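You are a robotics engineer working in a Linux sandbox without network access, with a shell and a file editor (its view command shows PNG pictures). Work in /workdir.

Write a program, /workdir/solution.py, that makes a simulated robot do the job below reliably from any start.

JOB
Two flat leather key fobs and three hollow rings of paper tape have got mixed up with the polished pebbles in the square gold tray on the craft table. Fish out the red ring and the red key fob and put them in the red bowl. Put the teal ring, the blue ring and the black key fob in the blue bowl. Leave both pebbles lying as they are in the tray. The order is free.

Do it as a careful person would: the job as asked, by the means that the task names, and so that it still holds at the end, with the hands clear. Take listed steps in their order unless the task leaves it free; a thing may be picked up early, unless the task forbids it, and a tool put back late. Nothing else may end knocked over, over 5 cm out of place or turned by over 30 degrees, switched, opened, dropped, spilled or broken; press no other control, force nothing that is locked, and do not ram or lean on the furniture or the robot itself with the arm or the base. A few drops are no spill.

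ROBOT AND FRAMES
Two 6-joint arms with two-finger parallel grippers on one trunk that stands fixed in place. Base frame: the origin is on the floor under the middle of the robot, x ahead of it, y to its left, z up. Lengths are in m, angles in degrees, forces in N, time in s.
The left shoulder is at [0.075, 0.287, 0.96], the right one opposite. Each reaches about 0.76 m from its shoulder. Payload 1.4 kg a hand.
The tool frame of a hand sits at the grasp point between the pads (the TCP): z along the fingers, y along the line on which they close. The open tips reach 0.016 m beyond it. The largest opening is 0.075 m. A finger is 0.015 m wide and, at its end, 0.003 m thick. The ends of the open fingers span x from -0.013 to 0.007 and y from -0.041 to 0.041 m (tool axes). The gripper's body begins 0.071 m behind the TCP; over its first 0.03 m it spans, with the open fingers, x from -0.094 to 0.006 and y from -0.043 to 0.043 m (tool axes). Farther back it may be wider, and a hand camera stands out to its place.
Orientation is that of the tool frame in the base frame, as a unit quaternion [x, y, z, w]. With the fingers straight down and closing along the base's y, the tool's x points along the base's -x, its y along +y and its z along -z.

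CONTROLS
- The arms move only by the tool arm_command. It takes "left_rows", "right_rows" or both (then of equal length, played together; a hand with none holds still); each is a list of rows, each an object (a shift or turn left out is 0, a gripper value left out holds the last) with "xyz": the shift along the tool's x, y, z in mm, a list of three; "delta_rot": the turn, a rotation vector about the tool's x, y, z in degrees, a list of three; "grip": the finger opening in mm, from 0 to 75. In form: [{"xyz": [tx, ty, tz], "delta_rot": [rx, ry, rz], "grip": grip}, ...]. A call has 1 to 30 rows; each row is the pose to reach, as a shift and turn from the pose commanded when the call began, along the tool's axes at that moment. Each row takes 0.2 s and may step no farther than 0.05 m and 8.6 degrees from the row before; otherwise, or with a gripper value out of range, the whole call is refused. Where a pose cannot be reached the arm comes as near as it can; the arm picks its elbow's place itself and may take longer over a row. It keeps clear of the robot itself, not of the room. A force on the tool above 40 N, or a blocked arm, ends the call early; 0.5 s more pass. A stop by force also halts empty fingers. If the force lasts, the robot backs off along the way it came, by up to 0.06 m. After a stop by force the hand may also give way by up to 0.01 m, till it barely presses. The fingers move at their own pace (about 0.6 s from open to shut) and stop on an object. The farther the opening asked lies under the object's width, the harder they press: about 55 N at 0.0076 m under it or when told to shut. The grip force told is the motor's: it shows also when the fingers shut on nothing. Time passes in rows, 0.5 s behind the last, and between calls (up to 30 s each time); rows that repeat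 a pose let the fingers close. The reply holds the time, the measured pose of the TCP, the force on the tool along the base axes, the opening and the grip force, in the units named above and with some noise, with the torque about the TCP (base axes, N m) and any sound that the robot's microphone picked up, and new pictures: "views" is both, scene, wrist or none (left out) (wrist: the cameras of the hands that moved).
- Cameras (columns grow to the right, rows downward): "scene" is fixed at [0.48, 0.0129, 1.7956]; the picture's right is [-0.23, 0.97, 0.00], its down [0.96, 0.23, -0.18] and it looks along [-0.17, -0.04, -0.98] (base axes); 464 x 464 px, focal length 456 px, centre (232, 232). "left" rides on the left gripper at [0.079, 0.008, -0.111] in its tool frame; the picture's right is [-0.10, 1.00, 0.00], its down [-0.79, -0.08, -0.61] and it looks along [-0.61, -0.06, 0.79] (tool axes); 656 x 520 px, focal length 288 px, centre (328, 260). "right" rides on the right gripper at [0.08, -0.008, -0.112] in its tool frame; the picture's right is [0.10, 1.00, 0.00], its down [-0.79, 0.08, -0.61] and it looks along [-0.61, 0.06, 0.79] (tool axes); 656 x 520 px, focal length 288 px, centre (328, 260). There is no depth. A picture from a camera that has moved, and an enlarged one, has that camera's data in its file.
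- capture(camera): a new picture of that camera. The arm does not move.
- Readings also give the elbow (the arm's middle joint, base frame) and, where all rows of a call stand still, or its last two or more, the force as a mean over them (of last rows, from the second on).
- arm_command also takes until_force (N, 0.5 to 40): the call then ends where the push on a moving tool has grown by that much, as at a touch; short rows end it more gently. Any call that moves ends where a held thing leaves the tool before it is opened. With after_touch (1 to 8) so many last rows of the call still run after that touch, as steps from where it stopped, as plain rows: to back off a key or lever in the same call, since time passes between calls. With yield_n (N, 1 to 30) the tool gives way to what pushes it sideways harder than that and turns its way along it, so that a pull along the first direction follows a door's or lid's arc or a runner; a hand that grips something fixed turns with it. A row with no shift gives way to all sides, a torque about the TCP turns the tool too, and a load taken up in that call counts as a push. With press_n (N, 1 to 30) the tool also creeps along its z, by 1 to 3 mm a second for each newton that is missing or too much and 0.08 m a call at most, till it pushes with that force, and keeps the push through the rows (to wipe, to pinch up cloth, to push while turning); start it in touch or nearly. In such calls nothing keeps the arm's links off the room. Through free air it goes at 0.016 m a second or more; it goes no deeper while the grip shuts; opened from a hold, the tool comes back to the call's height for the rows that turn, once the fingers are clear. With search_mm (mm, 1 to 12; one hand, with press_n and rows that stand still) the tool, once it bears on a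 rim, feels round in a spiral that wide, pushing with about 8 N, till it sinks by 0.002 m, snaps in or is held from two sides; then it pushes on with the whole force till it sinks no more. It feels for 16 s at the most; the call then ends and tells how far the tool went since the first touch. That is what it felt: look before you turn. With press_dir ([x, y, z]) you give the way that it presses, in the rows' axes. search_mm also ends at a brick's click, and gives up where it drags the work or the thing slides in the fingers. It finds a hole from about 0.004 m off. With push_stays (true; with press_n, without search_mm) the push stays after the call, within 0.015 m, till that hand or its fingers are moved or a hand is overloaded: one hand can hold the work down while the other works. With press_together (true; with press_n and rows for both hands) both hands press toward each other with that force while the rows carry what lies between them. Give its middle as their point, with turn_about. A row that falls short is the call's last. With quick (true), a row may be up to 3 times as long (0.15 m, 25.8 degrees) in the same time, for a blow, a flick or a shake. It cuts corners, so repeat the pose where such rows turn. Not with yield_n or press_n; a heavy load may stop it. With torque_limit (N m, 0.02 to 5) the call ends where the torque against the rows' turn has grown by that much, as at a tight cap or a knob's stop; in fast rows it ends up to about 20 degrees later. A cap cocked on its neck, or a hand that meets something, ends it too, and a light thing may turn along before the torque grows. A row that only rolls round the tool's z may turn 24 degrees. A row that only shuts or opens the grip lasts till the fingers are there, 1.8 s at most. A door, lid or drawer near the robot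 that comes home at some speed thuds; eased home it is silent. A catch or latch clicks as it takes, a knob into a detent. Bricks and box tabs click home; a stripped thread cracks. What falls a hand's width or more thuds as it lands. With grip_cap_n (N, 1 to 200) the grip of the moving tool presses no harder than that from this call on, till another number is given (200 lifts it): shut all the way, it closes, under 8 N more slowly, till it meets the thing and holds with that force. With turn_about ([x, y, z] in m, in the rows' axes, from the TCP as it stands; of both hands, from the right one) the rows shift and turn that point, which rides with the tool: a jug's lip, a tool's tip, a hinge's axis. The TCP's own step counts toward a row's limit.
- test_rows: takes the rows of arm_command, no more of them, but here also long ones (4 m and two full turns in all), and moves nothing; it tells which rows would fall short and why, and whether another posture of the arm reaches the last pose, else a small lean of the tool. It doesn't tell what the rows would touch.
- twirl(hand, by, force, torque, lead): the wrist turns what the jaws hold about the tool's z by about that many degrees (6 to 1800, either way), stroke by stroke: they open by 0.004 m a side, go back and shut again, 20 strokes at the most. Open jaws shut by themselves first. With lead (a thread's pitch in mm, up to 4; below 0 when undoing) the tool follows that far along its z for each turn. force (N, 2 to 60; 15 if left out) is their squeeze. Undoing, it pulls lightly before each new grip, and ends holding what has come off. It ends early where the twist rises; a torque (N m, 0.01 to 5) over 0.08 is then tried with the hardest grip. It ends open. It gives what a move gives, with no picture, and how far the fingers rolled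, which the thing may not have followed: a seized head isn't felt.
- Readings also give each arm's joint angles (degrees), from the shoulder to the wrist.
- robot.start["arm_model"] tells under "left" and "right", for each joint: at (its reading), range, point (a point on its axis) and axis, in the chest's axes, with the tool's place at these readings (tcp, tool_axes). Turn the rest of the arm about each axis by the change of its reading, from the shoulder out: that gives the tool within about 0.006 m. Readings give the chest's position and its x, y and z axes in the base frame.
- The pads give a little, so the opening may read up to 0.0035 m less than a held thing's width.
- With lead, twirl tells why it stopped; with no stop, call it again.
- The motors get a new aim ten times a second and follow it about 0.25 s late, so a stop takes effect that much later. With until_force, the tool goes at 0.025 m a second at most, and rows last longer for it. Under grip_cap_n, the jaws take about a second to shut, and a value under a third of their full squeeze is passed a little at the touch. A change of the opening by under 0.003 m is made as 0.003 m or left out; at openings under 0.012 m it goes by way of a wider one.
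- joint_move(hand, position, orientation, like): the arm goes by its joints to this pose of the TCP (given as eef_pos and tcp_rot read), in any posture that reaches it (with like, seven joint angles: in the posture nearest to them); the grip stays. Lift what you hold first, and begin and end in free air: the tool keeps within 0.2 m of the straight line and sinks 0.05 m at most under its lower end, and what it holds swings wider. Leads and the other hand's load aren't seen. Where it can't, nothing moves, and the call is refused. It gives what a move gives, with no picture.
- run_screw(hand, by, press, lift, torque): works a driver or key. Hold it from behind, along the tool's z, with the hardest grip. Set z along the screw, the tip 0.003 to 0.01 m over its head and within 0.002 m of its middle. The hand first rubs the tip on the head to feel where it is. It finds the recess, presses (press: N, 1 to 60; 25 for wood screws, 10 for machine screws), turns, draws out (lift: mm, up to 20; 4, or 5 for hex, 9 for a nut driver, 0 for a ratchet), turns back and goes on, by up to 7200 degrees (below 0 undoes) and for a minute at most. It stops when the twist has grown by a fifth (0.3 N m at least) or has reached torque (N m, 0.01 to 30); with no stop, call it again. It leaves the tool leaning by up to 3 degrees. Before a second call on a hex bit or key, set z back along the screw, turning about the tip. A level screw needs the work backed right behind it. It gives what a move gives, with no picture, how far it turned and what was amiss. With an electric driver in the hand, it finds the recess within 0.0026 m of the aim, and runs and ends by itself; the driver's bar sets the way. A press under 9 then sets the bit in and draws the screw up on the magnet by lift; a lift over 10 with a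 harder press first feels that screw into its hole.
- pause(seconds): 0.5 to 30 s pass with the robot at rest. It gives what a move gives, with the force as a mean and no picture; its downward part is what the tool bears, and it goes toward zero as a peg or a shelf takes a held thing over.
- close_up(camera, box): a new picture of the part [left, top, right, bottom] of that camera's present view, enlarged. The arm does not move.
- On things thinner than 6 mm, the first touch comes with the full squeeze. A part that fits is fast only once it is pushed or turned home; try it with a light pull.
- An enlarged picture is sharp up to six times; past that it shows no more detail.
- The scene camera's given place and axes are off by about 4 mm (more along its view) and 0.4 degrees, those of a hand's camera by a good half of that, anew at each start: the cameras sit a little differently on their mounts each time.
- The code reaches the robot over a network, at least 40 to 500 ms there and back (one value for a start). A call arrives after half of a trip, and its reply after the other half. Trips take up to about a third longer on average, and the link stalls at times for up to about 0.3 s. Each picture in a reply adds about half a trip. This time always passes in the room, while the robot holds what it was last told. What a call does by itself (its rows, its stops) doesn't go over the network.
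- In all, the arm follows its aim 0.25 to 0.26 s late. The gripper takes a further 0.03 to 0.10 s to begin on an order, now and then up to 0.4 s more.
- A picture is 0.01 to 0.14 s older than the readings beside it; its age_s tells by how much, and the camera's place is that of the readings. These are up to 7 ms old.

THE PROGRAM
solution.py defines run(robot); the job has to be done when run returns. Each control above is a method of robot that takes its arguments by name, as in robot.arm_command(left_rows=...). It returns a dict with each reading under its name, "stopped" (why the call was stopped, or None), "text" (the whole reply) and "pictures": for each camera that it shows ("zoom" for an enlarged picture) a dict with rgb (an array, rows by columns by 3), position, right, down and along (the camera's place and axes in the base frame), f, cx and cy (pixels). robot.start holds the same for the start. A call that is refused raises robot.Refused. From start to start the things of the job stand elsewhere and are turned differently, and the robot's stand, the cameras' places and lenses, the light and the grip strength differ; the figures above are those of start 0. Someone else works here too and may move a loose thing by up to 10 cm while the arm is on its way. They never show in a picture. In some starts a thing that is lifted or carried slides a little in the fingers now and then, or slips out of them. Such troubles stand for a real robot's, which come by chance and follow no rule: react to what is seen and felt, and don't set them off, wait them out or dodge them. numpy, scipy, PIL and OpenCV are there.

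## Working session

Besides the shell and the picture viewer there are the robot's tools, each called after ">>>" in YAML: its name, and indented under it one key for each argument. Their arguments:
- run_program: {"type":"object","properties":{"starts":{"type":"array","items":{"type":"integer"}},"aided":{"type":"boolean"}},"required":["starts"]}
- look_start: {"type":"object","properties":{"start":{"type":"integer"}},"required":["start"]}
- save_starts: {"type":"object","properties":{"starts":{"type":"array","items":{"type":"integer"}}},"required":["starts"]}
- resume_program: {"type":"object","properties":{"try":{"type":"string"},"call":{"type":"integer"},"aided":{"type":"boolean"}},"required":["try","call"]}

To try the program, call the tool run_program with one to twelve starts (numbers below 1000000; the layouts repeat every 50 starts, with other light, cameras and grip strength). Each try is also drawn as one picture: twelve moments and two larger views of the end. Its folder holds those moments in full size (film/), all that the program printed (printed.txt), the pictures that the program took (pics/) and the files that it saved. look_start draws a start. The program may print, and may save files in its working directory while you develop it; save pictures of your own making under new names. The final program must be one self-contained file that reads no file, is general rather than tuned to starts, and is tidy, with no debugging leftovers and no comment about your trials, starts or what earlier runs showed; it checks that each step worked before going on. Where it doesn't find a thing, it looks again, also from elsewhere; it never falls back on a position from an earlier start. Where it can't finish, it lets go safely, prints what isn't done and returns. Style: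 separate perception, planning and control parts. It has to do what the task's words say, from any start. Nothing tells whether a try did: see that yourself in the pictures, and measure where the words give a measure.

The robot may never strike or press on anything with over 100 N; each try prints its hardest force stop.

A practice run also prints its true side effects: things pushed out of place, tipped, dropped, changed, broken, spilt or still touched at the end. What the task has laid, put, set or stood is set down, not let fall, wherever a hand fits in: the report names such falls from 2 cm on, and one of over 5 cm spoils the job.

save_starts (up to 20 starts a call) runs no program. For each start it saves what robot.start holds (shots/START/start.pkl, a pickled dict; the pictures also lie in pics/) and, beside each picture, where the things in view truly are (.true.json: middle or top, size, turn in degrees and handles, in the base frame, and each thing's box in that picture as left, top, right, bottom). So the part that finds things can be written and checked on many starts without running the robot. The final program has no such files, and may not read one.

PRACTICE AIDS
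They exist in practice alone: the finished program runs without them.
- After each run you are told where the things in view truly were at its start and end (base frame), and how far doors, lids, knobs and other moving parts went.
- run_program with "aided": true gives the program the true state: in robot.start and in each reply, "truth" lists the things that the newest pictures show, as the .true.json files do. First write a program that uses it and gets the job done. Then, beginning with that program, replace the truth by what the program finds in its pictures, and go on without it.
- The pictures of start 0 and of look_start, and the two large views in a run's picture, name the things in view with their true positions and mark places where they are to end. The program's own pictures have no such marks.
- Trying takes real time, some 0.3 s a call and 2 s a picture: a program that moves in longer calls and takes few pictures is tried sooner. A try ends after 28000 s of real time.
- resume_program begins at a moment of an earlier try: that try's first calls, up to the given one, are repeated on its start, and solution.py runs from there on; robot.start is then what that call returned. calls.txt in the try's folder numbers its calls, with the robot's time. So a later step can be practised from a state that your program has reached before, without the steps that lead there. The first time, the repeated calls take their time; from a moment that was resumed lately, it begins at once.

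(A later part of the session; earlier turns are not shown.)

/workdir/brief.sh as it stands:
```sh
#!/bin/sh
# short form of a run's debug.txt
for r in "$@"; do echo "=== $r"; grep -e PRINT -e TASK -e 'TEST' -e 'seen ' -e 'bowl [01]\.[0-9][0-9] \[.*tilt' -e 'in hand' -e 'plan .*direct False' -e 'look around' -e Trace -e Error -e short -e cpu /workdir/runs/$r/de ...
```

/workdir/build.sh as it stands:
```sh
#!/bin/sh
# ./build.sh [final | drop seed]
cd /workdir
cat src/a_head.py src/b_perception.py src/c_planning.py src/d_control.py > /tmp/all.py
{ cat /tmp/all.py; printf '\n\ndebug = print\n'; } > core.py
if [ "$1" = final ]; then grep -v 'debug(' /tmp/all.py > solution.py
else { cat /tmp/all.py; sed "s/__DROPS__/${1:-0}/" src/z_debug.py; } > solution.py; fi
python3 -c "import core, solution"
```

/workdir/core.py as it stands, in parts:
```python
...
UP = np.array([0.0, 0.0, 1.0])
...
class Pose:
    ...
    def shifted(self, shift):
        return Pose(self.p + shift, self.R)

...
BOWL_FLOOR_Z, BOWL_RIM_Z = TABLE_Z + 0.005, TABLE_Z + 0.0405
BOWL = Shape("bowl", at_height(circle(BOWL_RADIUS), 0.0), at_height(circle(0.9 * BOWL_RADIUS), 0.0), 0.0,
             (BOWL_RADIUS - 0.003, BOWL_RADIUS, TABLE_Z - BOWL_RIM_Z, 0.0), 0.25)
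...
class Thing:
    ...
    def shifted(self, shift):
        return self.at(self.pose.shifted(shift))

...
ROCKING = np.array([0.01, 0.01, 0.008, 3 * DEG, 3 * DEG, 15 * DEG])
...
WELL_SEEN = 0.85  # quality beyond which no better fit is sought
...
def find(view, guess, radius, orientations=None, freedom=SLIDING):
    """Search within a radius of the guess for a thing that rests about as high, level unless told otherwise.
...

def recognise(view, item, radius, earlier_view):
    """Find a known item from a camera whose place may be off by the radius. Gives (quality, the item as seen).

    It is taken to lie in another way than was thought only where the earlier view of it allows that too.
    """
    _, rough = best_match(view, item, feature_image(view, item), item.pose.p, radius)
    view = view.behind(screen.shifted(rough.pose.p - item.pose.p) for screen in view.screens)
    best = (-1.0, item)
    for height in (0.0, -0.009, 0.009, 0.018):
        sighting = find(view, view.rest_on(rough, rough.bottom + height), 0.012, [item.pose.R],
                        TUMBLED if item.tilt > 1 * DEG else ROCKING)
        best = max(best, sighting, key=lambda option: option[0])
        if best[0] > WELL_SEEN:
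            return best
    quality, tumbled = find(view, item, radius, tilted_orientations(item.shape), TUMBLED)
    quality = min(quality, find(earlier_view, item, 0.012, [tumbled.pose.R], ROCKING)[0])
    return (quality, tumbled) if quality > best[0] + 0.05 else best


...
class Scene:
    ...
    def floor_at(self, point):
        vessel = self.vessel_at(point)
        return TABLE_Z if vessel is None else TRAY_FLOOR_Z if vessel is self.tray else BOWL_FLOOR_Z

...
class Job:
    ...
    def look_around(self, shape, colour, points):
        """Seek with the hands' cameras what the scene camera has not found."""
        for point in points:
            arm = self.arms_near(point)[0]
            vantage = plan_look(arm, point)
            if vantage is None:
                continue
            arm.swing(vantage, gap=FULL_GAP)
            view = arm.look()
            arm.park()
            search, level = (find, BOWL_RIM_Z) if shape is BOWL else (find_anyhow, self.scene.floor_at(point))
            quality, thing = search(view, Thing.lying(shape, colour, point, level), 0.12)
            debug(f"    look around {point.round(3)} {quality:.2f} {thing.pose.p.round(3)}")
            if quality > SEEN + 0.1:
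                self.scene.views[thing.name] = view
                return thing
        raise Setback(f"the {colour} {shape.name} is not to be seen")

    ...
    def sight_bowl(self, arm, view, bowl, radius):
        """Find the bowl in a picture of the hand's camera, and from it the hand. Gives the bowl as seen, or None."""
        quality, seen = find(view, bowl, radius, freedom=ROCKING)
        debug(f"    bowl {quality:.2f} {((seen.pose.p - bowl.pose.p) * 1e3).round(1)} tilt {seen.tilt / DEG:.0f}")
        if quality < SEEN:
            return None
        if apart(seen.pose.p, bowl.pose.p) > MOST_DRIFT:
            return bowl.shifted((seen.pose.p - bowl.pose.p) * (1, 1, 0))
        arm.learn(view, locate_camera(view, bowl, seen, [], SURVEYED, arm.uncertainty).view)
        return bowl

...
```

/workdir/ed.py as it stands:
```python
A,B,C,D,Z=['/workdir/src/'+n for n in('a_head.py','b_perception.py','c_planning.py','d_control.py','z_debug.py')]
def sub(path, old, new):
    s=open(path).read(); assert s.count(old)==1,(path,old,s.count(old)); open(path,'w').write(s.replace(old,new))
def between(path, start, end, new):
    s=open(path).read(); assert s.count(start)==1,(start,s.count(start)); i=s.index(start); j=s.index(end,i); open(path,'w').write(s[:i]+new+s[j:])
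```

```bash
cd /workdir && cat > /tmp/e.py <<'EOF'
from ed import *
sub(B, '''def recognise(view, item, radius, earlier_view):
''', '''def find_bowl(view, bowl, radius):
    """Like find, for a bowl seen from a camera whose height may be off."""
    best = (-1.0, bowl)
    for height in (0.0, -0.012, 0.012):
        best = max(best, find(view, bowl.shifted(height * UP), radius, freedom=ROCKING), key=lambda option: option[0])
        if best[0] > WELL_SEEN:
            break
    return best


def recognise(view, item, radius, earlier_view):
''')
sub(D, "        quality, seen = find(view, bowl, radius, freedom=ROCKING)\n", "        quality, seen = find_bowl(view, bowl, radius)\n")
sub(D, "            search, level = (find, BOWL_RIM_Z) if shape is BOWL else (find_anyhow, self.scene.floor_at(point))\n",
       "            search, level = (find_bowl, BOWL_RIM_Z) if shape is BOWL else (find_anyhow, self.scene.floor_at(point))\n")
EOF
PYTHONPATH=. python3 /tmp/e.py && ./build.sh 0 && grep -B8 -A8 -h "^    bowl 0\.[0-5]" runs/0{18,19,22,23,25}*/debug.txt | grep -v "^      [mdr]" | cut -c1-130 | head -90; grep -l "^    bowl 0\.[0-5]" runs/0{18,19,22,23,25}*/debug.txt
```

```text
  blue ring 0.85 [ 0.3539 -0.0153  0.812 ] tilt 0
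  red key fob 0.88 [ 0.4527 -0.1815  0.8018] tilt 0
  black key fob 1.00 [0.399  0.0498 0.8058] tilt 0
  pebbles [array([ 0.435, -0.013]), array([ 0.509, -0.011])]
TASK red ring 2
    plan right direct True lean 18 closing [1. 0.] width 0.044 gap 0.062 cost 31.0 of 31.0
      [log 67 ['right'] ]
    seen 0.54 [  8.5 -25.8  11.9] tilt 47
    bowl 0.45 [-2.7 28.7 12.7] tilt 9
PRINT Setback: the red ring is not where it was
      [log 69 ['scene'] ]
      [log 70 ['zoom'] ]
  gold tray 0.95 [ 0.4193 -0.0156  0.845 ] first 0.95
      [log 71 ['zoom'] ]
  red bowl 0.80 [ 0.4924 -0.2364  0.8405] first 0.83
      [log 72 ['zoom'] ]
--
  blue ring 0.90 [0.4021 0.3101 0.813 ] tilt 0
  red key fob 0.91 [ 0.4528 -0.1816  0.8018] tilt 0
  black key fob 0.55 [0.4092 0.3136 0.8068] tilt 0
  pebbles [array([ 0.436, -0.014]), array([ 0.509, -0.011])]
TASK red ring 4
    plan right direct True lean 18 closing [1. 0.] width 0.044 gap 0.062 cost 31.0 of 31.0
      [log 268 ['right'] ]
    seen 0.52 [  7.8 -27.3   8.9] tilt 24
    bowl 0.51 [-1.5 29.9 14. ] tilt 9
PRINT Setback: the red ring is not where it was
      [log 270 ['scene'] ]
      [log 271 ['zoom'] ]
  gold tray 0.95 [ 0.4196 -0.0156  0.845 ] first 0.95
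      [log 272 ['zoom'] ]
  red bowl 0.83 [ 0.4924 -0.2363  0.8405] first 0.84
      [log 273 ['zoom'] ]
--
  blue ring 0.91 [0.4021 0.31   0.813 ] tilt 0
  red key fob 0.94 [ 0.4529 -0.1817  0.8018] tilt 0
  black key fob 0.56 [0.4088 0.3134 0.8068] tilt 0
  pebbles [array([ 0.435, -0.014]), array([ 0.509, -0.012])]
TASK red ring 5
    plan right direct True lean 18 closing [1. 0.] width 0.044 gap 0.062 cost 31.0 of 31.0
      [log 275 ['right'] ]
    seen 0.52 [ 12.9 -23.5  19.3] tilt 53
    bowl 0.50 [-1.8 30.2 13.9] tilt 9
PRINT Setback: the red ring is not where it was
      [log 277 ['scene'] ]
      [log 278 ['zoom'] ]
  gold tray 0.95 [ 0.4196 -0.0156  0.845 ] first 0.95
      [log 279 ['zoom'] ]
  red bowl 0.83 [ 0.4924 -0.2364  0.8405] first 0.86
      [log 280 ['zoom'] ]
--
  blue ring 0.91 [0.4021 0.3101 0.813 ] tilt 0
  red key fob 0.94 [ 0.4528 -0.1816  0.8018] tilt 0
  black key fob 0.55 [0.4092 0.3136 0.8068] tilt 0
  pebbles [array([ 0.434, -0.013]), array([ 0.509, -0.012])]
TASK red ring 7
    plan right direct True lean 18 closing [1. 0.] width 0.044 gap 0.062 cost 31.0 of 31.0
      [log 298 ['right'] ]
    seen 0.64 [ 4.5 -5.2  6.5] tilt 41
    bowl 0.47 [-1.  32.8 16.8] tilt 7
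    support [0.   0.2  0.61] sight [0.  0.1 0.6] tilt 41 moved [0. 0. 0.]
    error [ -7.2 -19.2  -6.6] [-1.   1.5  1.9] mount 1.00
PRINT Setback: there is no way to take the red ring
      [log 300 ['scene'] ]
      [log 301 ['zoom'] ]
  gold tray 0.95 [ 0.4196 -0.0156  0.845 ] first 0.95
      [log 302 ['zoom'] ]
--
  blue ring 0.92 [0.4021 0.31   0.813 ] tilt 0
  red key fob 0.91 [ 0.4529 -0.1818  0.8018] tilt 0
  black key fob 0.55 [0.4091 0.3136 0.8068] tilt 0
  pebbles [array([ 0.434, -0.013]), array([ 0.51 , -0.013])]
TASK red ring 9
    plan right direct True lean 21 closing [1. 0.] width 0.044 gap 0.062 cost 30.4 of 30.4
      [log 315 ['right'] ]
    seen 0.62 [-1.5 -8.3 10. ] tilt 38
    bowl 0.59 [ 0.7 -2.1 -1.3] tilt 1
    support [0.24 0.08 0.59] sight [0.2 0.1 0.6] tilt 34 moved [ 1.8 -6.3  4.5]
    error [ -8.7 -16.1  -0.2] [0.6 2.4 2.8] mount 1.00
    plan right direct True lean 12 closing [-1.  0.] width 0.046 gap 0.064 cost 29.9 of 34.7
      [log 317 ['right'] ]
    seen 0.50 [21.5 -5.7  3.6] tilt 67
    bowl 0.79 [-7.6  0.8  0.9] tilt 3
    error [ -2.  -17.1  -0.2] [1.4 1.4 3.2] mount 1.00
    plan right direct True lean 12 closing [-1.  0.] width 0.046 gap 0.064 cost 20.9 of 25.7
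runs/019_start55/debug.txt
```

>>> run_program:
  starts: [112,113,116,117,120,121,122,123,124,125,164,165]

```text
start 112: the program ran to its end; ended at 317 s after 218 calls; force stops 0; side effects: none; picture: runs/028_start112/film.png
truly, at the start (base frame, m): paper tape roll middle [0.525, 0.0, 0.812], turned 90.0 degrees; cat bowl middle [0.542, -0.211, 0.82], turned -6.0 degrees; paper tape roll middle [0.525, 0.105, 0.812], turned 90.0 degrees; cat bowl middle [0.398, 0.281, 0.82], turned 109.0 degrees; paper tape roll middle [0.41, 0.05, 0.812], turned 90.0 degrees; leather key fob middle [0.455, 0.115, 0.806], turned -180.0 degrees; leather key fob middle [0.455, -0.015, 0.806], turned -180.0 degrees; leather key fob middle [0.68, -0.23, 0.802], turned 90.0 degrees; felt flower middle [0.66, -0.14, 0.804], turned 90.0 degrees; gold tray middle [0.475, 0.05, 0.822], turned 90.0 degrees; polished pebble middle [0.49, 0.052, 0.813], turned 180.0 degrees; leftover yarn ball middle [0.66, -0.48, 0.825], turned 90.0 degrees; polished pebble middle [0.565, 0.053, 0.813], turned 90.0 degrees; wooden star plaque middle [0.686, -0.06, 0.804], turned 90.0 degrees; settled paint bottle middle [0.78, -0.44, 0.847], turned 90.0 degrees; resin pendant mould middle [0.67, 0.04, 0.808], turned 90.0 degrees
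truly, at the end (base frame, m): paper tape roll middle [0.54, -0.209, 0.816], turned 120.0 degrees; cat bowl middle [0.542, -0.211, 0.82], turned -6.0 degrees; paper tape roll middle [0.513, 0.275, 0.816], turned 120.0 degrees; cat bowl middle [0.488, 0.276, 0.82], turned 111.0 degrees; paper tape roll middle [0.465, 0.275, 0.816], turned 130.0 degrees; leather key fob middle [0.488, 0.276, 0.807], turned -100.0 degrees; leather key fob middle [0.543, -0.213, 0.807], turned 160.0 degrees
truly, parts that move: glue gun dock power switch turns from 0 (shut) to 24 (open) degrees: -0 at the start, -0 to -0 on the way, -0 at the end
Setback: stopped in row 6 (right hand): the held thing left the tool; the commanded pose i
Done: all five things were set down and seen in their bowls.

start 113: the program ran to its end; ended at 302 s after 196 calls; force stops 0; side effects: none; picture: runs/028_start113/film.png
truly, at the start (base frame, m): paper tape roll middle [0.525, -0.05, 0.812], turned 90.0 degrees; cat bowl middle [0.45, -0.302, 0.82], turned 103.0 degrees; paper tape roll middle [0.525, 0.055, 0.812], turned 90.0 degrees; cat bowl middle [0.502, 0.336, 0.82], turned -42.0 degrees; paper tape roll middle [0.41, 0.0, 0.812], turned 90.0 degrees; leather key fob middle [0.455, 0.065, 0.806], turned -180.0 degrees; leather key fob middle [0.455, -0.065, 0.806], turned -180.0 degrees; leather key fob middle [0.68, -0.28, 0.802], turned 90.0 degrees; felt flower middle [0.66, -0.19, 0.804], turned 90.0 degrees; gold tray middle [0.475, 0.0, 0.822], turned 90.0 degrees; polished pebble middle [0.49, 0.002, 0.813], turned 180.0 degrees; leftover yarn ball middle [0.66, -0.53, 0.825], turned 90.0 degrees; polished pebble middle [0.565, 0.003, 0.813], turned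 90.0 degrees; wooden star plaque middle [0.686, -0.11, 0.804], turned 90.0 degrees; resin pendant mould middle [0.67, -0.01, 0.808], turned 90.0 degrees; settled paint bottle middle [0.78, -0.49, 0.847], turned 90.0 degrees
truly, at the end (base frame, m): paper tape roll middle [0.451, -0.301, 0.816], turned 61.0 degrees; cat bowl middle [0.45, -0.302, 0.82], turned 103.0 degrees; paper tape roll middle [0.526, 0.339, 0.816], turned 119.0 degrees; cat bowl middle [0.501, 0.336, 0.82], turned -42.0 degrees; paper tape roll middle [0.481, 0.335, 0.816], turned 140.0 degrees; leather key fob middle [0.5, 0.338, 0.807], turned -89.0 degrees; leather key fob middle [0.449, -0.3, 0.807], turned 90.0 degrees
Setback: the red key fob is not where it was
Done: all five things were set down and seen in their bowls.

start 116: the program ran to its end; ended at 306 s after 202 calls; force stops 0; side effects: none; picture: runs/028_start116/film.png
truly, at the start (base frame, m): paper tape roll middle [0.575, -0.05, 0.812], turned 90.0 degrees; cat bowl middle [0.553, -0.229, 0.82], turned 78.0 degrees; paper tape roll middle [0.575, 0.055, 0.812], turned 90.0 degrees; cat bowl middle [0.466, 0.307, 0.82], turned 17.0 degrees; paper tape roll middle [0.46, 0.0, 0.812], turned 90.0 degrees; leather key fob middle [0.505, 0.065, 0.806], turned -180.0 degrees; leather key fob middle [0.505, -0.065, 0.806], turned -180.0 degrees; gold tray middle [0.525, 0.0, 0.822], turned 90.0 degrees; felt flower middle [0.71, -0.19, 0.804], turned 90.0 degrees; leather key fob middle [0.73, -0.28, 0.802], turned 90.0 degrees; polished pebble middle [0.54, 0.002, 0.813], turned 180.0 degrees; polished pebble middle [0.615, 0.003, 0.813], turned 90.0 degrees; leftover yarn ball middle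 [0.71, -0.53, 0.825], turned 90.0 degrees; wooden star plaque middle [0.736, -0.11, 0.804], turned 90.0 degrees; resin pendant mould middle [0.72, -0.01, 0.808], turned 90.0 degrees
truly, at the end (base frame, m): paper tape roll middle [0.554, -0.229, 0.816], turned 88.0 degrees; cat bowl middle [0.553, -0.229, 0.82], turned 78.0 degrees; paper tape roll middle [0.493, 0.309, 0.816], turned 116.0 degrees; cat bowl middle [0.466, 0.307, 0.82], turned 17.0 degrees; paper tape roll middle [0.444, 0.305, 0.816], turned 140.0 degrees; leather key fob middle [0.462, 0.308, 0.807], turned 90.0 degrees; leather key fob middle [0.553, -0.23, 0.807], turned 100.0 degrees
Setback: stopped in row 11 (left hand): the held thing left the tool; the commanded pose i
Done: all five things were set down and seen in their bowls.

start 117: the program ran to its end; ended at 267 s after 175 calls; force stops 0; side effects: none; picture: runs/028_start117/film.png
truly, at the start (base frame, m): paper tape roll middle [0.525, -0.05, 0.812], turned 90.0 degrees; cat bowl middle [0.498, -0.242, 0.82], turned -34.0 degrees; paper tape roll middle [0.525, 0.055, 0.812], turned 90.0 degrees; cat bowl middle [0.441, 0.23, 0.82], turned -22.0 degrees; paper tape roll middle [0.41, 0.0, 0.812], turned 90.0 degrees; leather key fob middle [0.455, 0.065, 0.806], turned -180.0 degrees; leather key fob middle [0.455, -0.065, 0.806], turned -180.0 degrees; gold tray middle [0.475, 0.0, 0.822], turned 90.0 degrees; polished pebble middle [0.49, 0.002, 0.813], turned 180.0 degrees; polished pebble middle [0.565, 0.003, 0.813], turned 90.0 degrees; badge blank middle [0.68, 0.32, 0.802], turned 90.0 degrees; badge blank middle [0.68, 0.38, 0.802], turned 90.0 degrees; wooden heart plaque middle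 [0.695, 0.22, 0.804], turned 90.0 degrees
truly, at the end (base frame, m): paper tape roll middle [0.5, -0.242, 0.816], turned 70.0 degrees; cat bowl middle [0.498, -0.242, 0.82], turned -34.0 degrees; paper tape roll middle [0.467, 0.226, 0.816], turned 109.0 degrees; cat bowl middle [0.441, 0.23, 0.82], turned -22.0 degrees; paper tape roll middle [0.416, 0.234, 0.816], turned 131.0 degrees; leather key fob middle [0.438, 0.233, 0.807], turned -99.0 degrees; leather key fob middle [0.501, -0.243, 0.807], turned 99.0 degrees
Done: all five things were set down and seen in their bowls.

start 120: the program ran to its end; ended at 304 s after 187 calls; force stops 0; side effects: none; picture: runs/028_start120/film.png
truly, at the start (base frame, m): paper tape roll middle [0.525, -0.1, 0.812], turned 90.0 degrees; cat bowl middle [0.507, -0.293, 0.82], turned 43.0 degrees; paper tape roll middle [0.525, 0.005, 0.812], turned 90.0 degrees; cat bowl middle [0.503, 0.247, 0.82], turned 18.0 degrees; paper tape roll middle [0.41, -0.05, 0.812], turned 90.0 degrees; leather key fob middle [0.455, 0.015, 0.806], turned -180.0 degrees; leather key fob middle [0.455, -0.115, 0.806], turned -180.0 degrees; gold tray middle [0.475, -0.05, 0.822], turned 90.0 degrees; polished pebble middle [0.49, -0.048, 0.813], turned 180.0 degrees; polished pebble middle [0.565, -0.047, 0.813], turned 90.0 degrees
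truly, at the end (base frame, m): paper tape roll middle [0.432, -0.299, 0.816], turned 60.0 degrees; cat bowl middle [0.432, -0.299, 0.82], turned 44.0 degrees; paper tape roll middle [0.526, 0.247, 0.816], turned 110.0 degrees; cat bowl middle [0.503, 0.247, 0.82], turned 18.0 degrees; paper tape roll middle [0.478, 0.247, 0.816], turned 130.0 degrees; leather key fob middle [0.502, 0.249, 0.807], turned -99.0 degrees; leather key fob middle [0.432, -0.299, 0.807], turned 90.0 degrees
truly, parts that move: glue gun dock power switch turns from 0 (shut) to 24 (open) degrees: -0 at the start, -0 to -0 on the way, -0 at the end; badge press ram slides from 0 (shut) to 40 (open) mm: -0 at the start, -0 to -0 on the way, -0 at the end
Done: all five things were set down and seen in their bowls.

start 121: the program ran to its end; ended at 281 s after 174 calls; force stops 0; side effects: none; picture: runs/028_start121/film.png
truly, at the start (base frame, m): paper tape roll middle [0.475, 0.0, 0.812], turned 90.0 degrees; cat bowl middle [0.373, -0.183, 0.82], turned 3.0 degrees; paper tape roll middle [0.475, 0.105, 0.812], turned 90.0 degrees; cat bowl middle [0.394, 0.382, 0.82], turned 167.0 degrees; paper tape roll middle [0.36, 0.05, 0.812], turned 90.0 degrees; leather key fob middle [0.405, 0.115, 0.806], turned -180.0 degrees; leather key fob middle [0.405, -0.015, 0.806], turned -180.0 degrees; leather key fob middle [0.63, -0.23, 0.802], turned 90.0 degrees; felt flower middle [0.61, -0.14, 0.804], turned 90.0 degrees; leftover yarn ball middle [0.61, -0.48, 0.825], turned 90.0 degrees; gold tray middle [0.425, 0.05, 0.822], turned 90.0 degrees; polished pebble middle [0.44, 0.052, 0.813], turned 180.0 degrees; polished pebble middle [0.515, 0.053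, 0.813], turned 90.0 degrees; wooden star plaque middle [0.636, -0.06, 0.804], turned 90.0 degrees; settled paint bottle middle [0.73, -0.44, 0.847], turned 90.0 degrees; resin pendant mould middle [0.62, 0.04, 0.808], turned 90.0 degrees
truly, at the end (base frame, m): paper tape roll middle [0.372, -0.184, 0.816], turned 70.0 degrees; cat bowl middle [0.373, -0.183, 0.82], turned 3.0 degrees; paper tape roll middle [0.418, 0.389, 0.816], turned 123.0 degrees; cat bowl middle [0.394, 0.382, 0.82], turned 168.0 degrees; paper tape roll middle [0.371, 0.373, 0.816], turned 159.0 degrees; leather key fob middle [0.392, 0.384, 0.807], turned -80.0 degrees; leather key fob middle [0.373, -0.183, 0.807], turned 110.0 degrees; leftover yarn ball middle [0.61, -0.48, 0.825], turned 90.0 degrees; thread spool middle [0.63, 0.58, 0.826], turned 90.0 degrees; badge blank middle [0.63, 0.49, 0.802], turned 90.0 degrees; badge blank middle [0.63, 0.43, 0.802], turned 90.0 degrees
Done: all five things were set down and seen in their bowls.

start 122: the program ran to its end; ended at 328 s after 211 calls; force stops 0; side effects: none; picture: runs/028_start122/film.png
truly, at the start (base frame, m): paper tape roll middle [0.525, 0.0, 0.812], turned 90.0 degrees; cat bowl middle [0.448, -0.172, 0.82], turned -94.0 degrees; paper tape roll middle [0.525, 0.105, 0.812], turned 90.0 degrees; cat bowl middle [0.46, 0.326, 0.82], turned 159.0 degrees; paper tape roll middle [0.41, 0.05, 0.812], turned 90.0 degrees; leather key fob middle [0.455, 0.115, 0.806], turned -180.0 degrees; leather key fob middle [0.455, -0.015, 0.806], turned -180.0 degrees; leather key fob middle [0.68, -0.23, 0.802], turned 90.0 degrees; felt flower middle [0.66, -0.14, 0.804], turned 90.0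 degrees; leftover yarn ball middle [0.66, -0.48, 0.825], turned 90.0 degrees; gold tray middle [0.475, 0.05, 0.822], turned 90.0 degrees; polished pebble middle [0.49, 0.052, 0.813], turned 180.0 degrees; wooden star plaque middle [0.686, -0.06, 0.804], turned 90.0 degrees; polished pebble middle [0.565, 0.053, 0.813], turned 90.0 degrees; settled paint bottle middle [0.78, -0.44, 0.847], turned 90.0 degrees; resin pendant mould middle [0.67, 0.04, 0.808], turned 90.0 degrees
truly, at the end (base frame, m): paper tape roll middle [0.449, -0.171, 0.816], turned 59.0 degrees; cat bowl middle [0.448, -0.172, 0.82], turned -94.0 degrees; paper tape roll middle [0.486, 0.329, 0.816], turned 121.0 degrees; cat bowl middle [0.46, 0.326, 0.82], turned 159.0 degrees; paper tape roll middle [0.436, 0.321, 0.816], turned 128.0 degrees; leather key fob middle [0.46, 0.326, 0.807], turned -90.0 degrees; leather key fob middle [0.447, -0.171, 0.807], turned 109.0 degrees
Setback: the black key fob is not where it was
Setback: stopped in row 7 (left hand): the held thing left the tool; the commanded pose is
Done: all five things were set down and seen in their bowls.

start 123: the program ran to its end; ended at 408 s after 212 calls; force stops 0; side effects: none; picture: runs/028_start123/film.png
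truly, at the start (base frame, m): paper tape roll middle [0.575, 0.0, 0.812], turned 90.0 degrees; cat bowl middle [0.469, -0.266, 0.82], turned 175.0 degrees; paper tape roll middle [0.575, 0.105, 0.812], turned 90.0 degrees; cat bowl middle [0.546, 0.323, 0.82], turned 96.0 degrees; paper tape roll middle [0.46, 0.05, 0.812], turned 90.0 degrees; leather key fob middle [0.505, 0.115, 0.806], turned -180.0 degrees; leather key fob middle [0.505, -0.015, 0.806], turned -180.0 degrees; leather key fob middle [0.73, -0.23, 0.802], turned 90.0 degrees; gold tray middle [0.525, 0.05, 0.822], turned 90.0 degrees; felt flower middle [0.71, -0.14, 0.804], turned 90.0 degrees; leftover yarn ball middle [0.71, -0.48, 0.825], turned 90.0 degrees; polished pebble middle [0.54, 0.052, 0.813], turned 180.0 degrees; polished pebble middle [0.615, 0.053, 0.813], turned 90.0 degrees; wooden star plaque middle [0.736, -0.06, 0.804], turned 90.0 degrees
truly, at the end (base frame, m): paper tape roll middle [0.469, -0.267, 0.816], turned 77.0 degrees; cat bowl middle [0.469, -0.266, 0.82], turned 175.0 degrees; paper tape roll middle [0.56, 0.3, 0.816], turned 61.0 degrees; cat bowl middle [0.546, 0.323, 0.82], turned 96.0 degrees; paper tape roll middle [0.529, 0.342, 0.816], turned 73.0 degrees; leather key fob middle [0.547, 0.325, 0.807], turned -161.0 degrees; leather key fob middle [0.457, -0.268, 0.807], turned 179.0 degrees
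Setback: stopped in row 7 (right hand): the held thing left the tool; the commanded pose i
Done: all five things were set down and seen in their bowls.

start 124: the program ran to its end; ended at 330 s after 209 calls; force stops 0; side effects: none; picture: runs/028_start124/film.png
truly, at the start (base frame, m): paper tape roll middle [0.525, -0.05, 0.812], turned 90.0 degrees; cat bowl middle [0.528, -0.223, 0.82], turned -94.0 degrees; paper tape roll middle [0.525, 0.055, 0.812], turned 90.0 degrees; cat bowl middle [0.546, 0.223, 0.82], turned -166.0 degrees; paper tape roll middle [0.41, 0.0, 0.812], turned 90.0 degrees; leather key fob middle [0.455, 0.065, 0.806], turned -180.0 degrees; leather key fob middle [0.455, -0.065, 0.806], turned -180.0 degrees; gold tray middle [0.475, 0.0, 0.822], turned 90.0 degrees; polished pebble middle [0.49, 0.002, 0.813], turned 180.0 degrees; polished pebble middle [0.565, 0.003, 0.813], turned 90.0 degrees
truly, at the end (base frame, m): paper tape roll middle [0.529, -0.225, 0.816], turned 38.0 degrees; cat bowl middle [0.528, -0.223, 0.82], turned -94.0 degrees; paper tape roll middle [0.572, 0.22, 0.816], turned 100.0 degrees; cat bowl middle [0.546, 0.223, 0.82], turned -166.0 degrees; paper tape roll middle [0.519, 0.227, 0.816], turned 119.0 degrees; leather key fob middle [0.544, 0.226, 0.807], turned -161.0 degrees; leather key fob middle [0.529, -0.224, 0.807], turned 60.0 degrees
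truly, parts that move: glue gun dock power switch turns from 0 (shut) to 24 (open) degrees: -0 at the start, -0 to -0 on the way, -0 at the end; glue gun trigger slides from 0 (shut) to 12 (open) mm: -0 at the start, -0 to -0 on the way, -0 at the end
Setback: stopped in row 6 (right hand): the held thing left the tool; the commanded pose i
Done: all five things were set down and seen in their bowls.

start 125: the program ran to its end; ended at 285 s after 178 calls; force stops 0; side effects: none; picture: runs/028_start125/film.png
truly, at the start (base frame, m): paper tape roll middle [0.575, -0.1, 0.812], turned 90.0 degrees; cat bowl middle [0.552, -0.363, 0.82], turned 22.0 degrees; paper tape roll middle [0.575, 0.005, 0.812], turned 90.0 degrees; cat bowl middle [0.447, 0.25, 0.82], turned 44.0 degrees; paper tape roll middle [0.46, -0.05, 0.812], turned 90.0 degrees; leather key fob middle [0.505, 0.015, 0.806], turned -180.0 degrees; leather key fob middle [0.505, -0.115, 0.806], turned -180.0 degrees; gold tray middle [0.525, -0.05, 0.822], turned 90.0 degrees; polished pebble middle [0.54, -0.048, 0.813], turned -180.0 degrees; polished pebble middle [0.615, -0.047, 0.813], turned 90.0 degrees
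truly, at the end (base frame, m): paper tape roll middle [0.554, -0.364, 0.816], turned 59.0 degrees; cat bowl middle [0.552, -0.363, 0.82], turned 22.0 degrees; paper tape roll middle [0.473, 0.247, 0.816], turned 102.0 degrees; cat bowl middle [0.447, 0.25, 0.82], turned 45.0 degrees; paper tape roll middle [0.422, 0.252, 0.816], turned 130.0 degrees; leather key fob middle [0.444, 0.253, 0.807], turned -100.0 degrees; leather key fob middle [0.553, -0.363, 0.807], turned 81.0 degrees
truly, parts that move: eyelet press ram slides from 0 (shut) to 40 (open) mm: -0 at the start, -0 to -0 on the way, -0 at the end
Done: all five things were set down and seen in their bowls.

start 164: the program ran to its end; ended at 292 s after 188 calls; force stops 0; side effects: none; picture: runs/028_start164/film.png
truly, at the start (base frame, m): paper tape roll middle [0.575, -0.1, 0.812], turned 90.0 degrees; cat bowl middle [0.452, -0.281, 0.82], turned 81.0 degrees; paper tape roll middle [0.575, 0.005, 0.812], turned 90.0 degrees; cat bowl middle [0.493, 0.178, 0.82], turned -20.0 degrees; paper tape roll middle [0.46, -0.05, 0.812], turned 90.0 degrees; leather key fob middle [0.505, 0.015, 0.806], turned -180.0 degrees; leather key fob middle [0.505, -0.115, 0.806], turned -180.0 degrees; gold tray middle [0.525, -0.05, 0.822], turned 90.0 degrees; polished pebble middle [0.54, -0.048, 0.813], turned 180.0 degrees; polished pebble middle [0.615, -0.047, 0.813], turned 90.0 degrees
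truly, at the end (base frame, m): paper tape roll middle [0.453, -0.281, 0.816], turned 70.0 degrees; cat bowl middle [0.452, -0.281, 0.82], turned 81.0 degrees; paper tape roll middle [0.519, 0.172, 0.816], turned 101.0 degrees; cat bowl middle [0.493, 0.178, 0.82], turned -20.0 degrees; paper tape roll middle [0.468, 0.186, 0.816], turned 110.0 degrees; leather key fob middle [0.491, 0.179, 0.807], turned -111.0 degrees; leather key fob middle [0.451, -0.281, 0.807], turned 90.0 degrees
truly, parts that move: glue gun dock power switch turns from 0 (shut) to 24 (open) degrees: -0 at the start, -0 to -0 on the way, -0 at the end
Done: all five things were set down and seen in their bowls.

start 165: the program ran to its end; ended at 273 s after 178 calls; force stops 0; side effects: none; picture: runs/028_start165/film.png
truly, at the start (base frame, m): paper tape roll middle [0.525, 0.0, 0.812], turned 90.0 degrees; cat bowl middle [0.391, -0.246, 0.82], turned -6.0 degrees; paper tape roll middle [0.525, 0.105, 0.812], turned 90.0 degrees; cat bowl middle [0.426, 0.344, 0.82], turned 103.0 degrees; paper tape roll middle [0.41, 0.05, 0.812], turned 90.0 degrees; leather key fob middle [0.455, 0.115, 0.806], turned -180.0 degrees; leather key fob middle [0.455, -0.015, 0.806], turned -180.0 degrees; leather key fob middle [0.68, -0.23, 0.802], turned 90.0 degrees; felt flower middle [0.66, -0.14, 0.804], turned 90.0 degrees; leftover yarn ball middle [0.66, -0.48, 0.825], turned 90.0 degrees; gold tray middle [0.475, 0.05, 0.822], turned 90.0 degrees; polished pebble middle [0.49, 0.052, 0.813], turned 180.0 degrees; wooden star plaque middle [0.686, -0.06, 0.804], turned 90.0 degrees; polished pebble middle [0.565, 0.053, 0.813], turned 90.0 degrees; settled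 paint bottle middle [0.78, -0.44, 0.847], turned 90.0 degrees; resin pendant mould middle [0.67, 0.04, 0.808], turned 90.0 degrees
truly, at the end (base frame, m): paper tape roll middle [0.392, -0.247, 0.816], turned 70.0 degrees; cat bowl middle [0.391, -0.246, 0.82], turned -6.0 degrees; paper tape roll middle [0.45, 0.347, 0.816], turned 110.0 degrees; cat bowl middle [0.426, 0.344, 0.82], turned 103.0 degrees; paper tape roll middle [0.403, 0.341, 0.816], turned 129.0 degrees; leather key fob middle [0.426, 0.345, 0.807], turned -80.0 degrees; leather key fob middle [0.39, -0.247, 0.807], turned 99.0 degrees
Done: all five things were set down and seen in their bowls.
```

```bash
cd /workdir; ./brief.sh $(ls runs | grep ^028) | sed 's/<    short: stopped[^>]*>//; s/stopped in row \([0-9]*\).*the meas[a-z]*>/SLIP \1>/' | grep -v '^$' | cut -c1-200; python3 t43.py | grep ^028 | cut -c1-170
```

```text
=== 028_start112
TASK red key fob 1 | s1.00 s1.00  <PRINT Setback: SLIP 6>
TASK red key fob 2 | s1.00 s1.00 h0.93 b0.98 h1.00 b0.94
TASK red ring 1 | s0.99 s1.00 h0.94 b0.98 h0.70 b0.94
TASK black key fob 1 | s1.00 s1.00 h0.98 b0.15 h0.98 b0.98 h0.91 b1.00
TASK teal ring 1 | s0.98 s1.01 h0.95 b1.00 h0.91 b0.96
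TASK blue ring 1 | s0.99 s0.98 h0.96 b0.95 h0.96 b0.97 <PRINT Done: all five things were set down and seen in their bowls.> <cpu 58.534717204>
=== 028_start113
TASK red key fob 1 | s1.00 s0.00 <PRINT Setback: the red key fob is not where it was>
TASK red key fob 2 | s1.00 s1.00 h0.98 b0.98 h0.98 b0.96
TASK red ring 1 | s0.99 s0.99 h0.92 b0.96 h0.97 b0.98
TASK black key fob 1 | s1.00 s1.00 h0.98 b1.00 h0.95 b1.00
TASK teal ring 1 | s0.99 s1.00 h0.87 b1.00 h0.85 b0.98
TASK blue ring 1 | s0.97 s0.97 h0.90 b1.00 h0.90 b0.95 <PRINT Done: all five things were set down and seen in their bowls.> <cpu 56.667377428>
=== 028_start116
TASK red key fob 1 | s1.00 s1.00 h1.00 b0.92 h0.95 b0.94
TASK red ring 1 | s0.99 s1.00 h0.41 b0.98 h0.90 b0.92
TASK black key fob 1 | s1.00 s1.00  <PRINT Setback: SLIP 11>
TASK black key fob 2 | s1.00 s1.00 h1.00 b1.00 h0.95 b1.00
TASK teal ring 1 | s0.99 s1.00 h0.93 b0.98 h0.95 b0.96
TASK blue ring 1 | s0.97 s0.98 h0.94 b1.00 h0.94 b0.95 <PRINT Done: all five things were set down and seen in their bowls.> <cpu 50.633446543999995>
=== 028_start117
TASK red key fob 1 | s1.00 s1.00 h0.93 b0.94 h1.00 b0.92
TASK red ring 1 | s0.98 s0.99 h0.93 b0.93 h0.96 b0.94
TASK black key fob 1 | s1.00 s1.00 h0.98 b1.00 h0.93 b1.00
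TASK teal ring 1 | s0.99 s1.00 h0.90 b1.00 h0.91 b1.00
TASK blue ring 1 | s0.98 s0.98 h0.83 b1.00 h1.00 b1.00 <PRINT Done: all five things were set down and seen in their bowls.> <cpu 47.120631792000005>
=== 028_start120
TASK red key fob 1 | s1.00 s1.00 h1.00 b1.00 h0.82 b0.91 h1.00 b0.90
TASK red ring 1 | s0.98 s0.99 h0.98 b0.94 h0.97 b0.94
TASK black key fob 1 | s1.00 s1.00 h0.95 b1.00 h0.90 b1.00
TASK teal ring 1 | s0.99 s1.00 h0.89 b1.00 h0.86 b0.98
TASK blue ring 1 | s0.97 s0.94 h0.84 b0.98 h0.99 b1.00 <PRINT Done: all five things were set down and seen in their bowls.> <cpu 47.355135168>
=== 028_start121
TASK red key fob 1 | s1.00 s1.00 h0.95 b0.98 h1.00 b0.90
TASK red ring 1 | s0.98 s0.98 h0.95 b1.00 h0.93 b0.92
TASK black key fob 1 | s1.00 s1.00 h0.98 b1.00 h0.98 b1.00
TASK teal ring 1 | s0.99 s0.99 h0.87 b1.00 h0.91 b1.00
TASK blue ring 1 | s0.97 s0.95 h0.90 b0.98 h0.91 b1.00 <PRINT Done: all five things were set down and seen in their bowls.> <cpu 72.103719083>
=== 028_start122
TASK red key fob 1 | s1.00 s1.00 h0.98 b0.94 h1.00 b0.94
TASK red ring 1 | s1.00 s1.00 h0.90 b0.94 h0.96 b0.92
TASK black key fob 1 | s1.00 s0.30 <PRINT Setback: the black key fob is not where it was>
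TASK black key fob 2 | s1.00 s1.00 h0.98 b1.00 h0.95 b1.00
TASK teal ring 1 | s0.98 s1.01 h0.84 b0.98 h0.88 b1.00
TASK blue ring 1 | s0.96 s0.97  <PRINT Setback: SLIP 7>
TASK blue ring 2 | s0.95 s0.95 h0.97 b1.00 h0.94 b1.00 <PRINT Done: all five things were set down and seen in their bowls.> <cpu 65.00362829>
=== 028_start123
TASK red key fob 1 | s1.00 s1.00  <PRINT Setback: SLIP 7>
TASK red key fob 2 | s1.00 s1.00 h0.94 b1.00 h0.96 b0.92
TASK red ring 1 | s1.01 s0.99 h0.95 b0.98 h0.97 b0.94
TASK black key fob 1 | s1.00 s1.00 h0.98 b1.00 h0.95 b1.00
TASK teal ring 1 | s0.99 s0.99 h0.92 b1.00 h0.98 b0.96
TASK blue ring 1 | s0.97 s0.99 h0.89 b0.95 h0.89 b0.95 <PRINT Done: all five things were set down and seen in their bowls.> <cpu 63.633106432999995>
=== 028_start124
TASK red key fob 1 | s1.00 s1.00  <PRINT Setback: SLIP 6>
TASK red key fob 2 | s1.00 s1.00 h0.92 b0.93 h0.92 b0.88
TASK red ring 1 | s1.00 s1.00 h0.51 b0.96 h0.92 b0.98
TASK black key fob 1 | s1.00 s1.00 h0.98 b1.00 h0.84 b1.00
TASK teal ring 1 | s0.99 s1.00 h0.91 b1.00 h0.90 b1.00
TASK blue ring 1 | s0.97 s0.97 h0.90 b1.00 h0.94 b1.00 <PRINT Done: all five things were set down and seen in their bowls.> <cpu 54.139203496>
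=== 028_start125
TASK red key fob 1 | s1.00 s1.00 h1.00 b0.98 h0.90 b0.98
TASK red ring 1 | s0.99 s1.01 h0.97 b1.00 h0.98 b1.00
TASK black key fob 1 | s1.00 s1.00 h0.98 b0.94 h1.00 b1.00
TASK teal ring 1 | s0.99 s0.96 h0.94 b1.00 h0.99 b1.00
TASK blue ring 1 | s0.96 s0.95 h0.74 b0.95 h0.96 b0.93 <PRINT Done: all five things were set down and seen in their bowls.> <cpu 53.467363219>
=== 028_start164
TASK red key fob 1 | s1.00 s1.00 h0.93 b0.94 h0.95 b0.85
TASK red ring 1 | s0.99 s1.01 h0.97 b0.95 h1.00 b0.96
TASK black key fob 1 | s1.00 s1.00 h0.98 b0.94 h0.87 b1.00
TASK teal ring 1 | s1.00 s0.98 h0.85 b1.00 h0.94 b0.98
TASK blue ring 1 | s0.95 s0.94 h0.80 b0.91 h0.91 b1.00 <PRINT Done: all five things were set down and seen in their bowls.> <cpu 45.287692161>
=== 028_start165
TASK red key fob 1 | s1.00 s1.00 h0.95 b0.96 h0.85 b0.98
TASK red ring 1 | s0.99 s1.00 h0.93 b0.94 h0.97 b0.90
TASK black key fob 1 | s1.00 s1.00 h0.95 b1.00 h0.93 b1.00
TASK teal ring 1 | s0.98 s0.99 h0.88 b1.00 h0.89 b0.98
TASK blue ring 1 | s0.97 s0.95 h0.93 b1.00 h0.96 b0.98 <PRINT Done: all five things were set down and seen in their bowls.> <cpu 49.842047674>
028_start112 real red key fob | 213mm from bowl  tilt 0 | right direct True lean 9 w 0.040 gap 0.058 | row 6 ['rise 68.4 lag ']
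028_start116 real black key fob | 98mm from bowl  tilt 0 | left direct True lean 12 w 0.040 gap 0.058 | row 11 ['rise -9.5 lag ']
028_start122 real blue ring | 274mm from bowl  tilt 0 | left direct True lean 15 w 0.044 gap 0.062 | row 7 ['rise 67.0 lag ']
028_start123 real red key fob | 159mm from bowl  tilt 0 | right direct True lean 24 w 0.040 gap 0.05 | row 7 ['rise -9.4 lag ']
028_start124 real red key fob | 132mm from bowl  tilt 0 | right direct True lean 6 w 0.040 gap 0.058 | row 6 ['rise -7.7 lag ']
```

```bash
cd /workdir && cat build.sh && ./build.sh final && wc -l solution.py && awk 'length>120' solution.py | head && grep -n "debug" solution.py | head; python3 -m pyflakes solution.py 2>&1 | head
```

```text
#!/bin/sh
# ./build.sh [final | drop seed]
cd /workdir
cat src/a_head.py src/b_perception.py src/c_planning.py src/d_control.py > /tmp/all.py
{ cat /tmp/all.py; printf '\n\ndebug = print\n'; } > core.py
if [ "$1" = final ]; then grep -v 'debug(' /tmp/all.py > solution.py
else { cat /tmp/all.py; sed "s/__DROPS__/${1:-0}/" src/z_debug.py; } > solution.py; fi
python3 -c "import core, solution"
1679 solution.py
python3.13: No module named pyflakes
```

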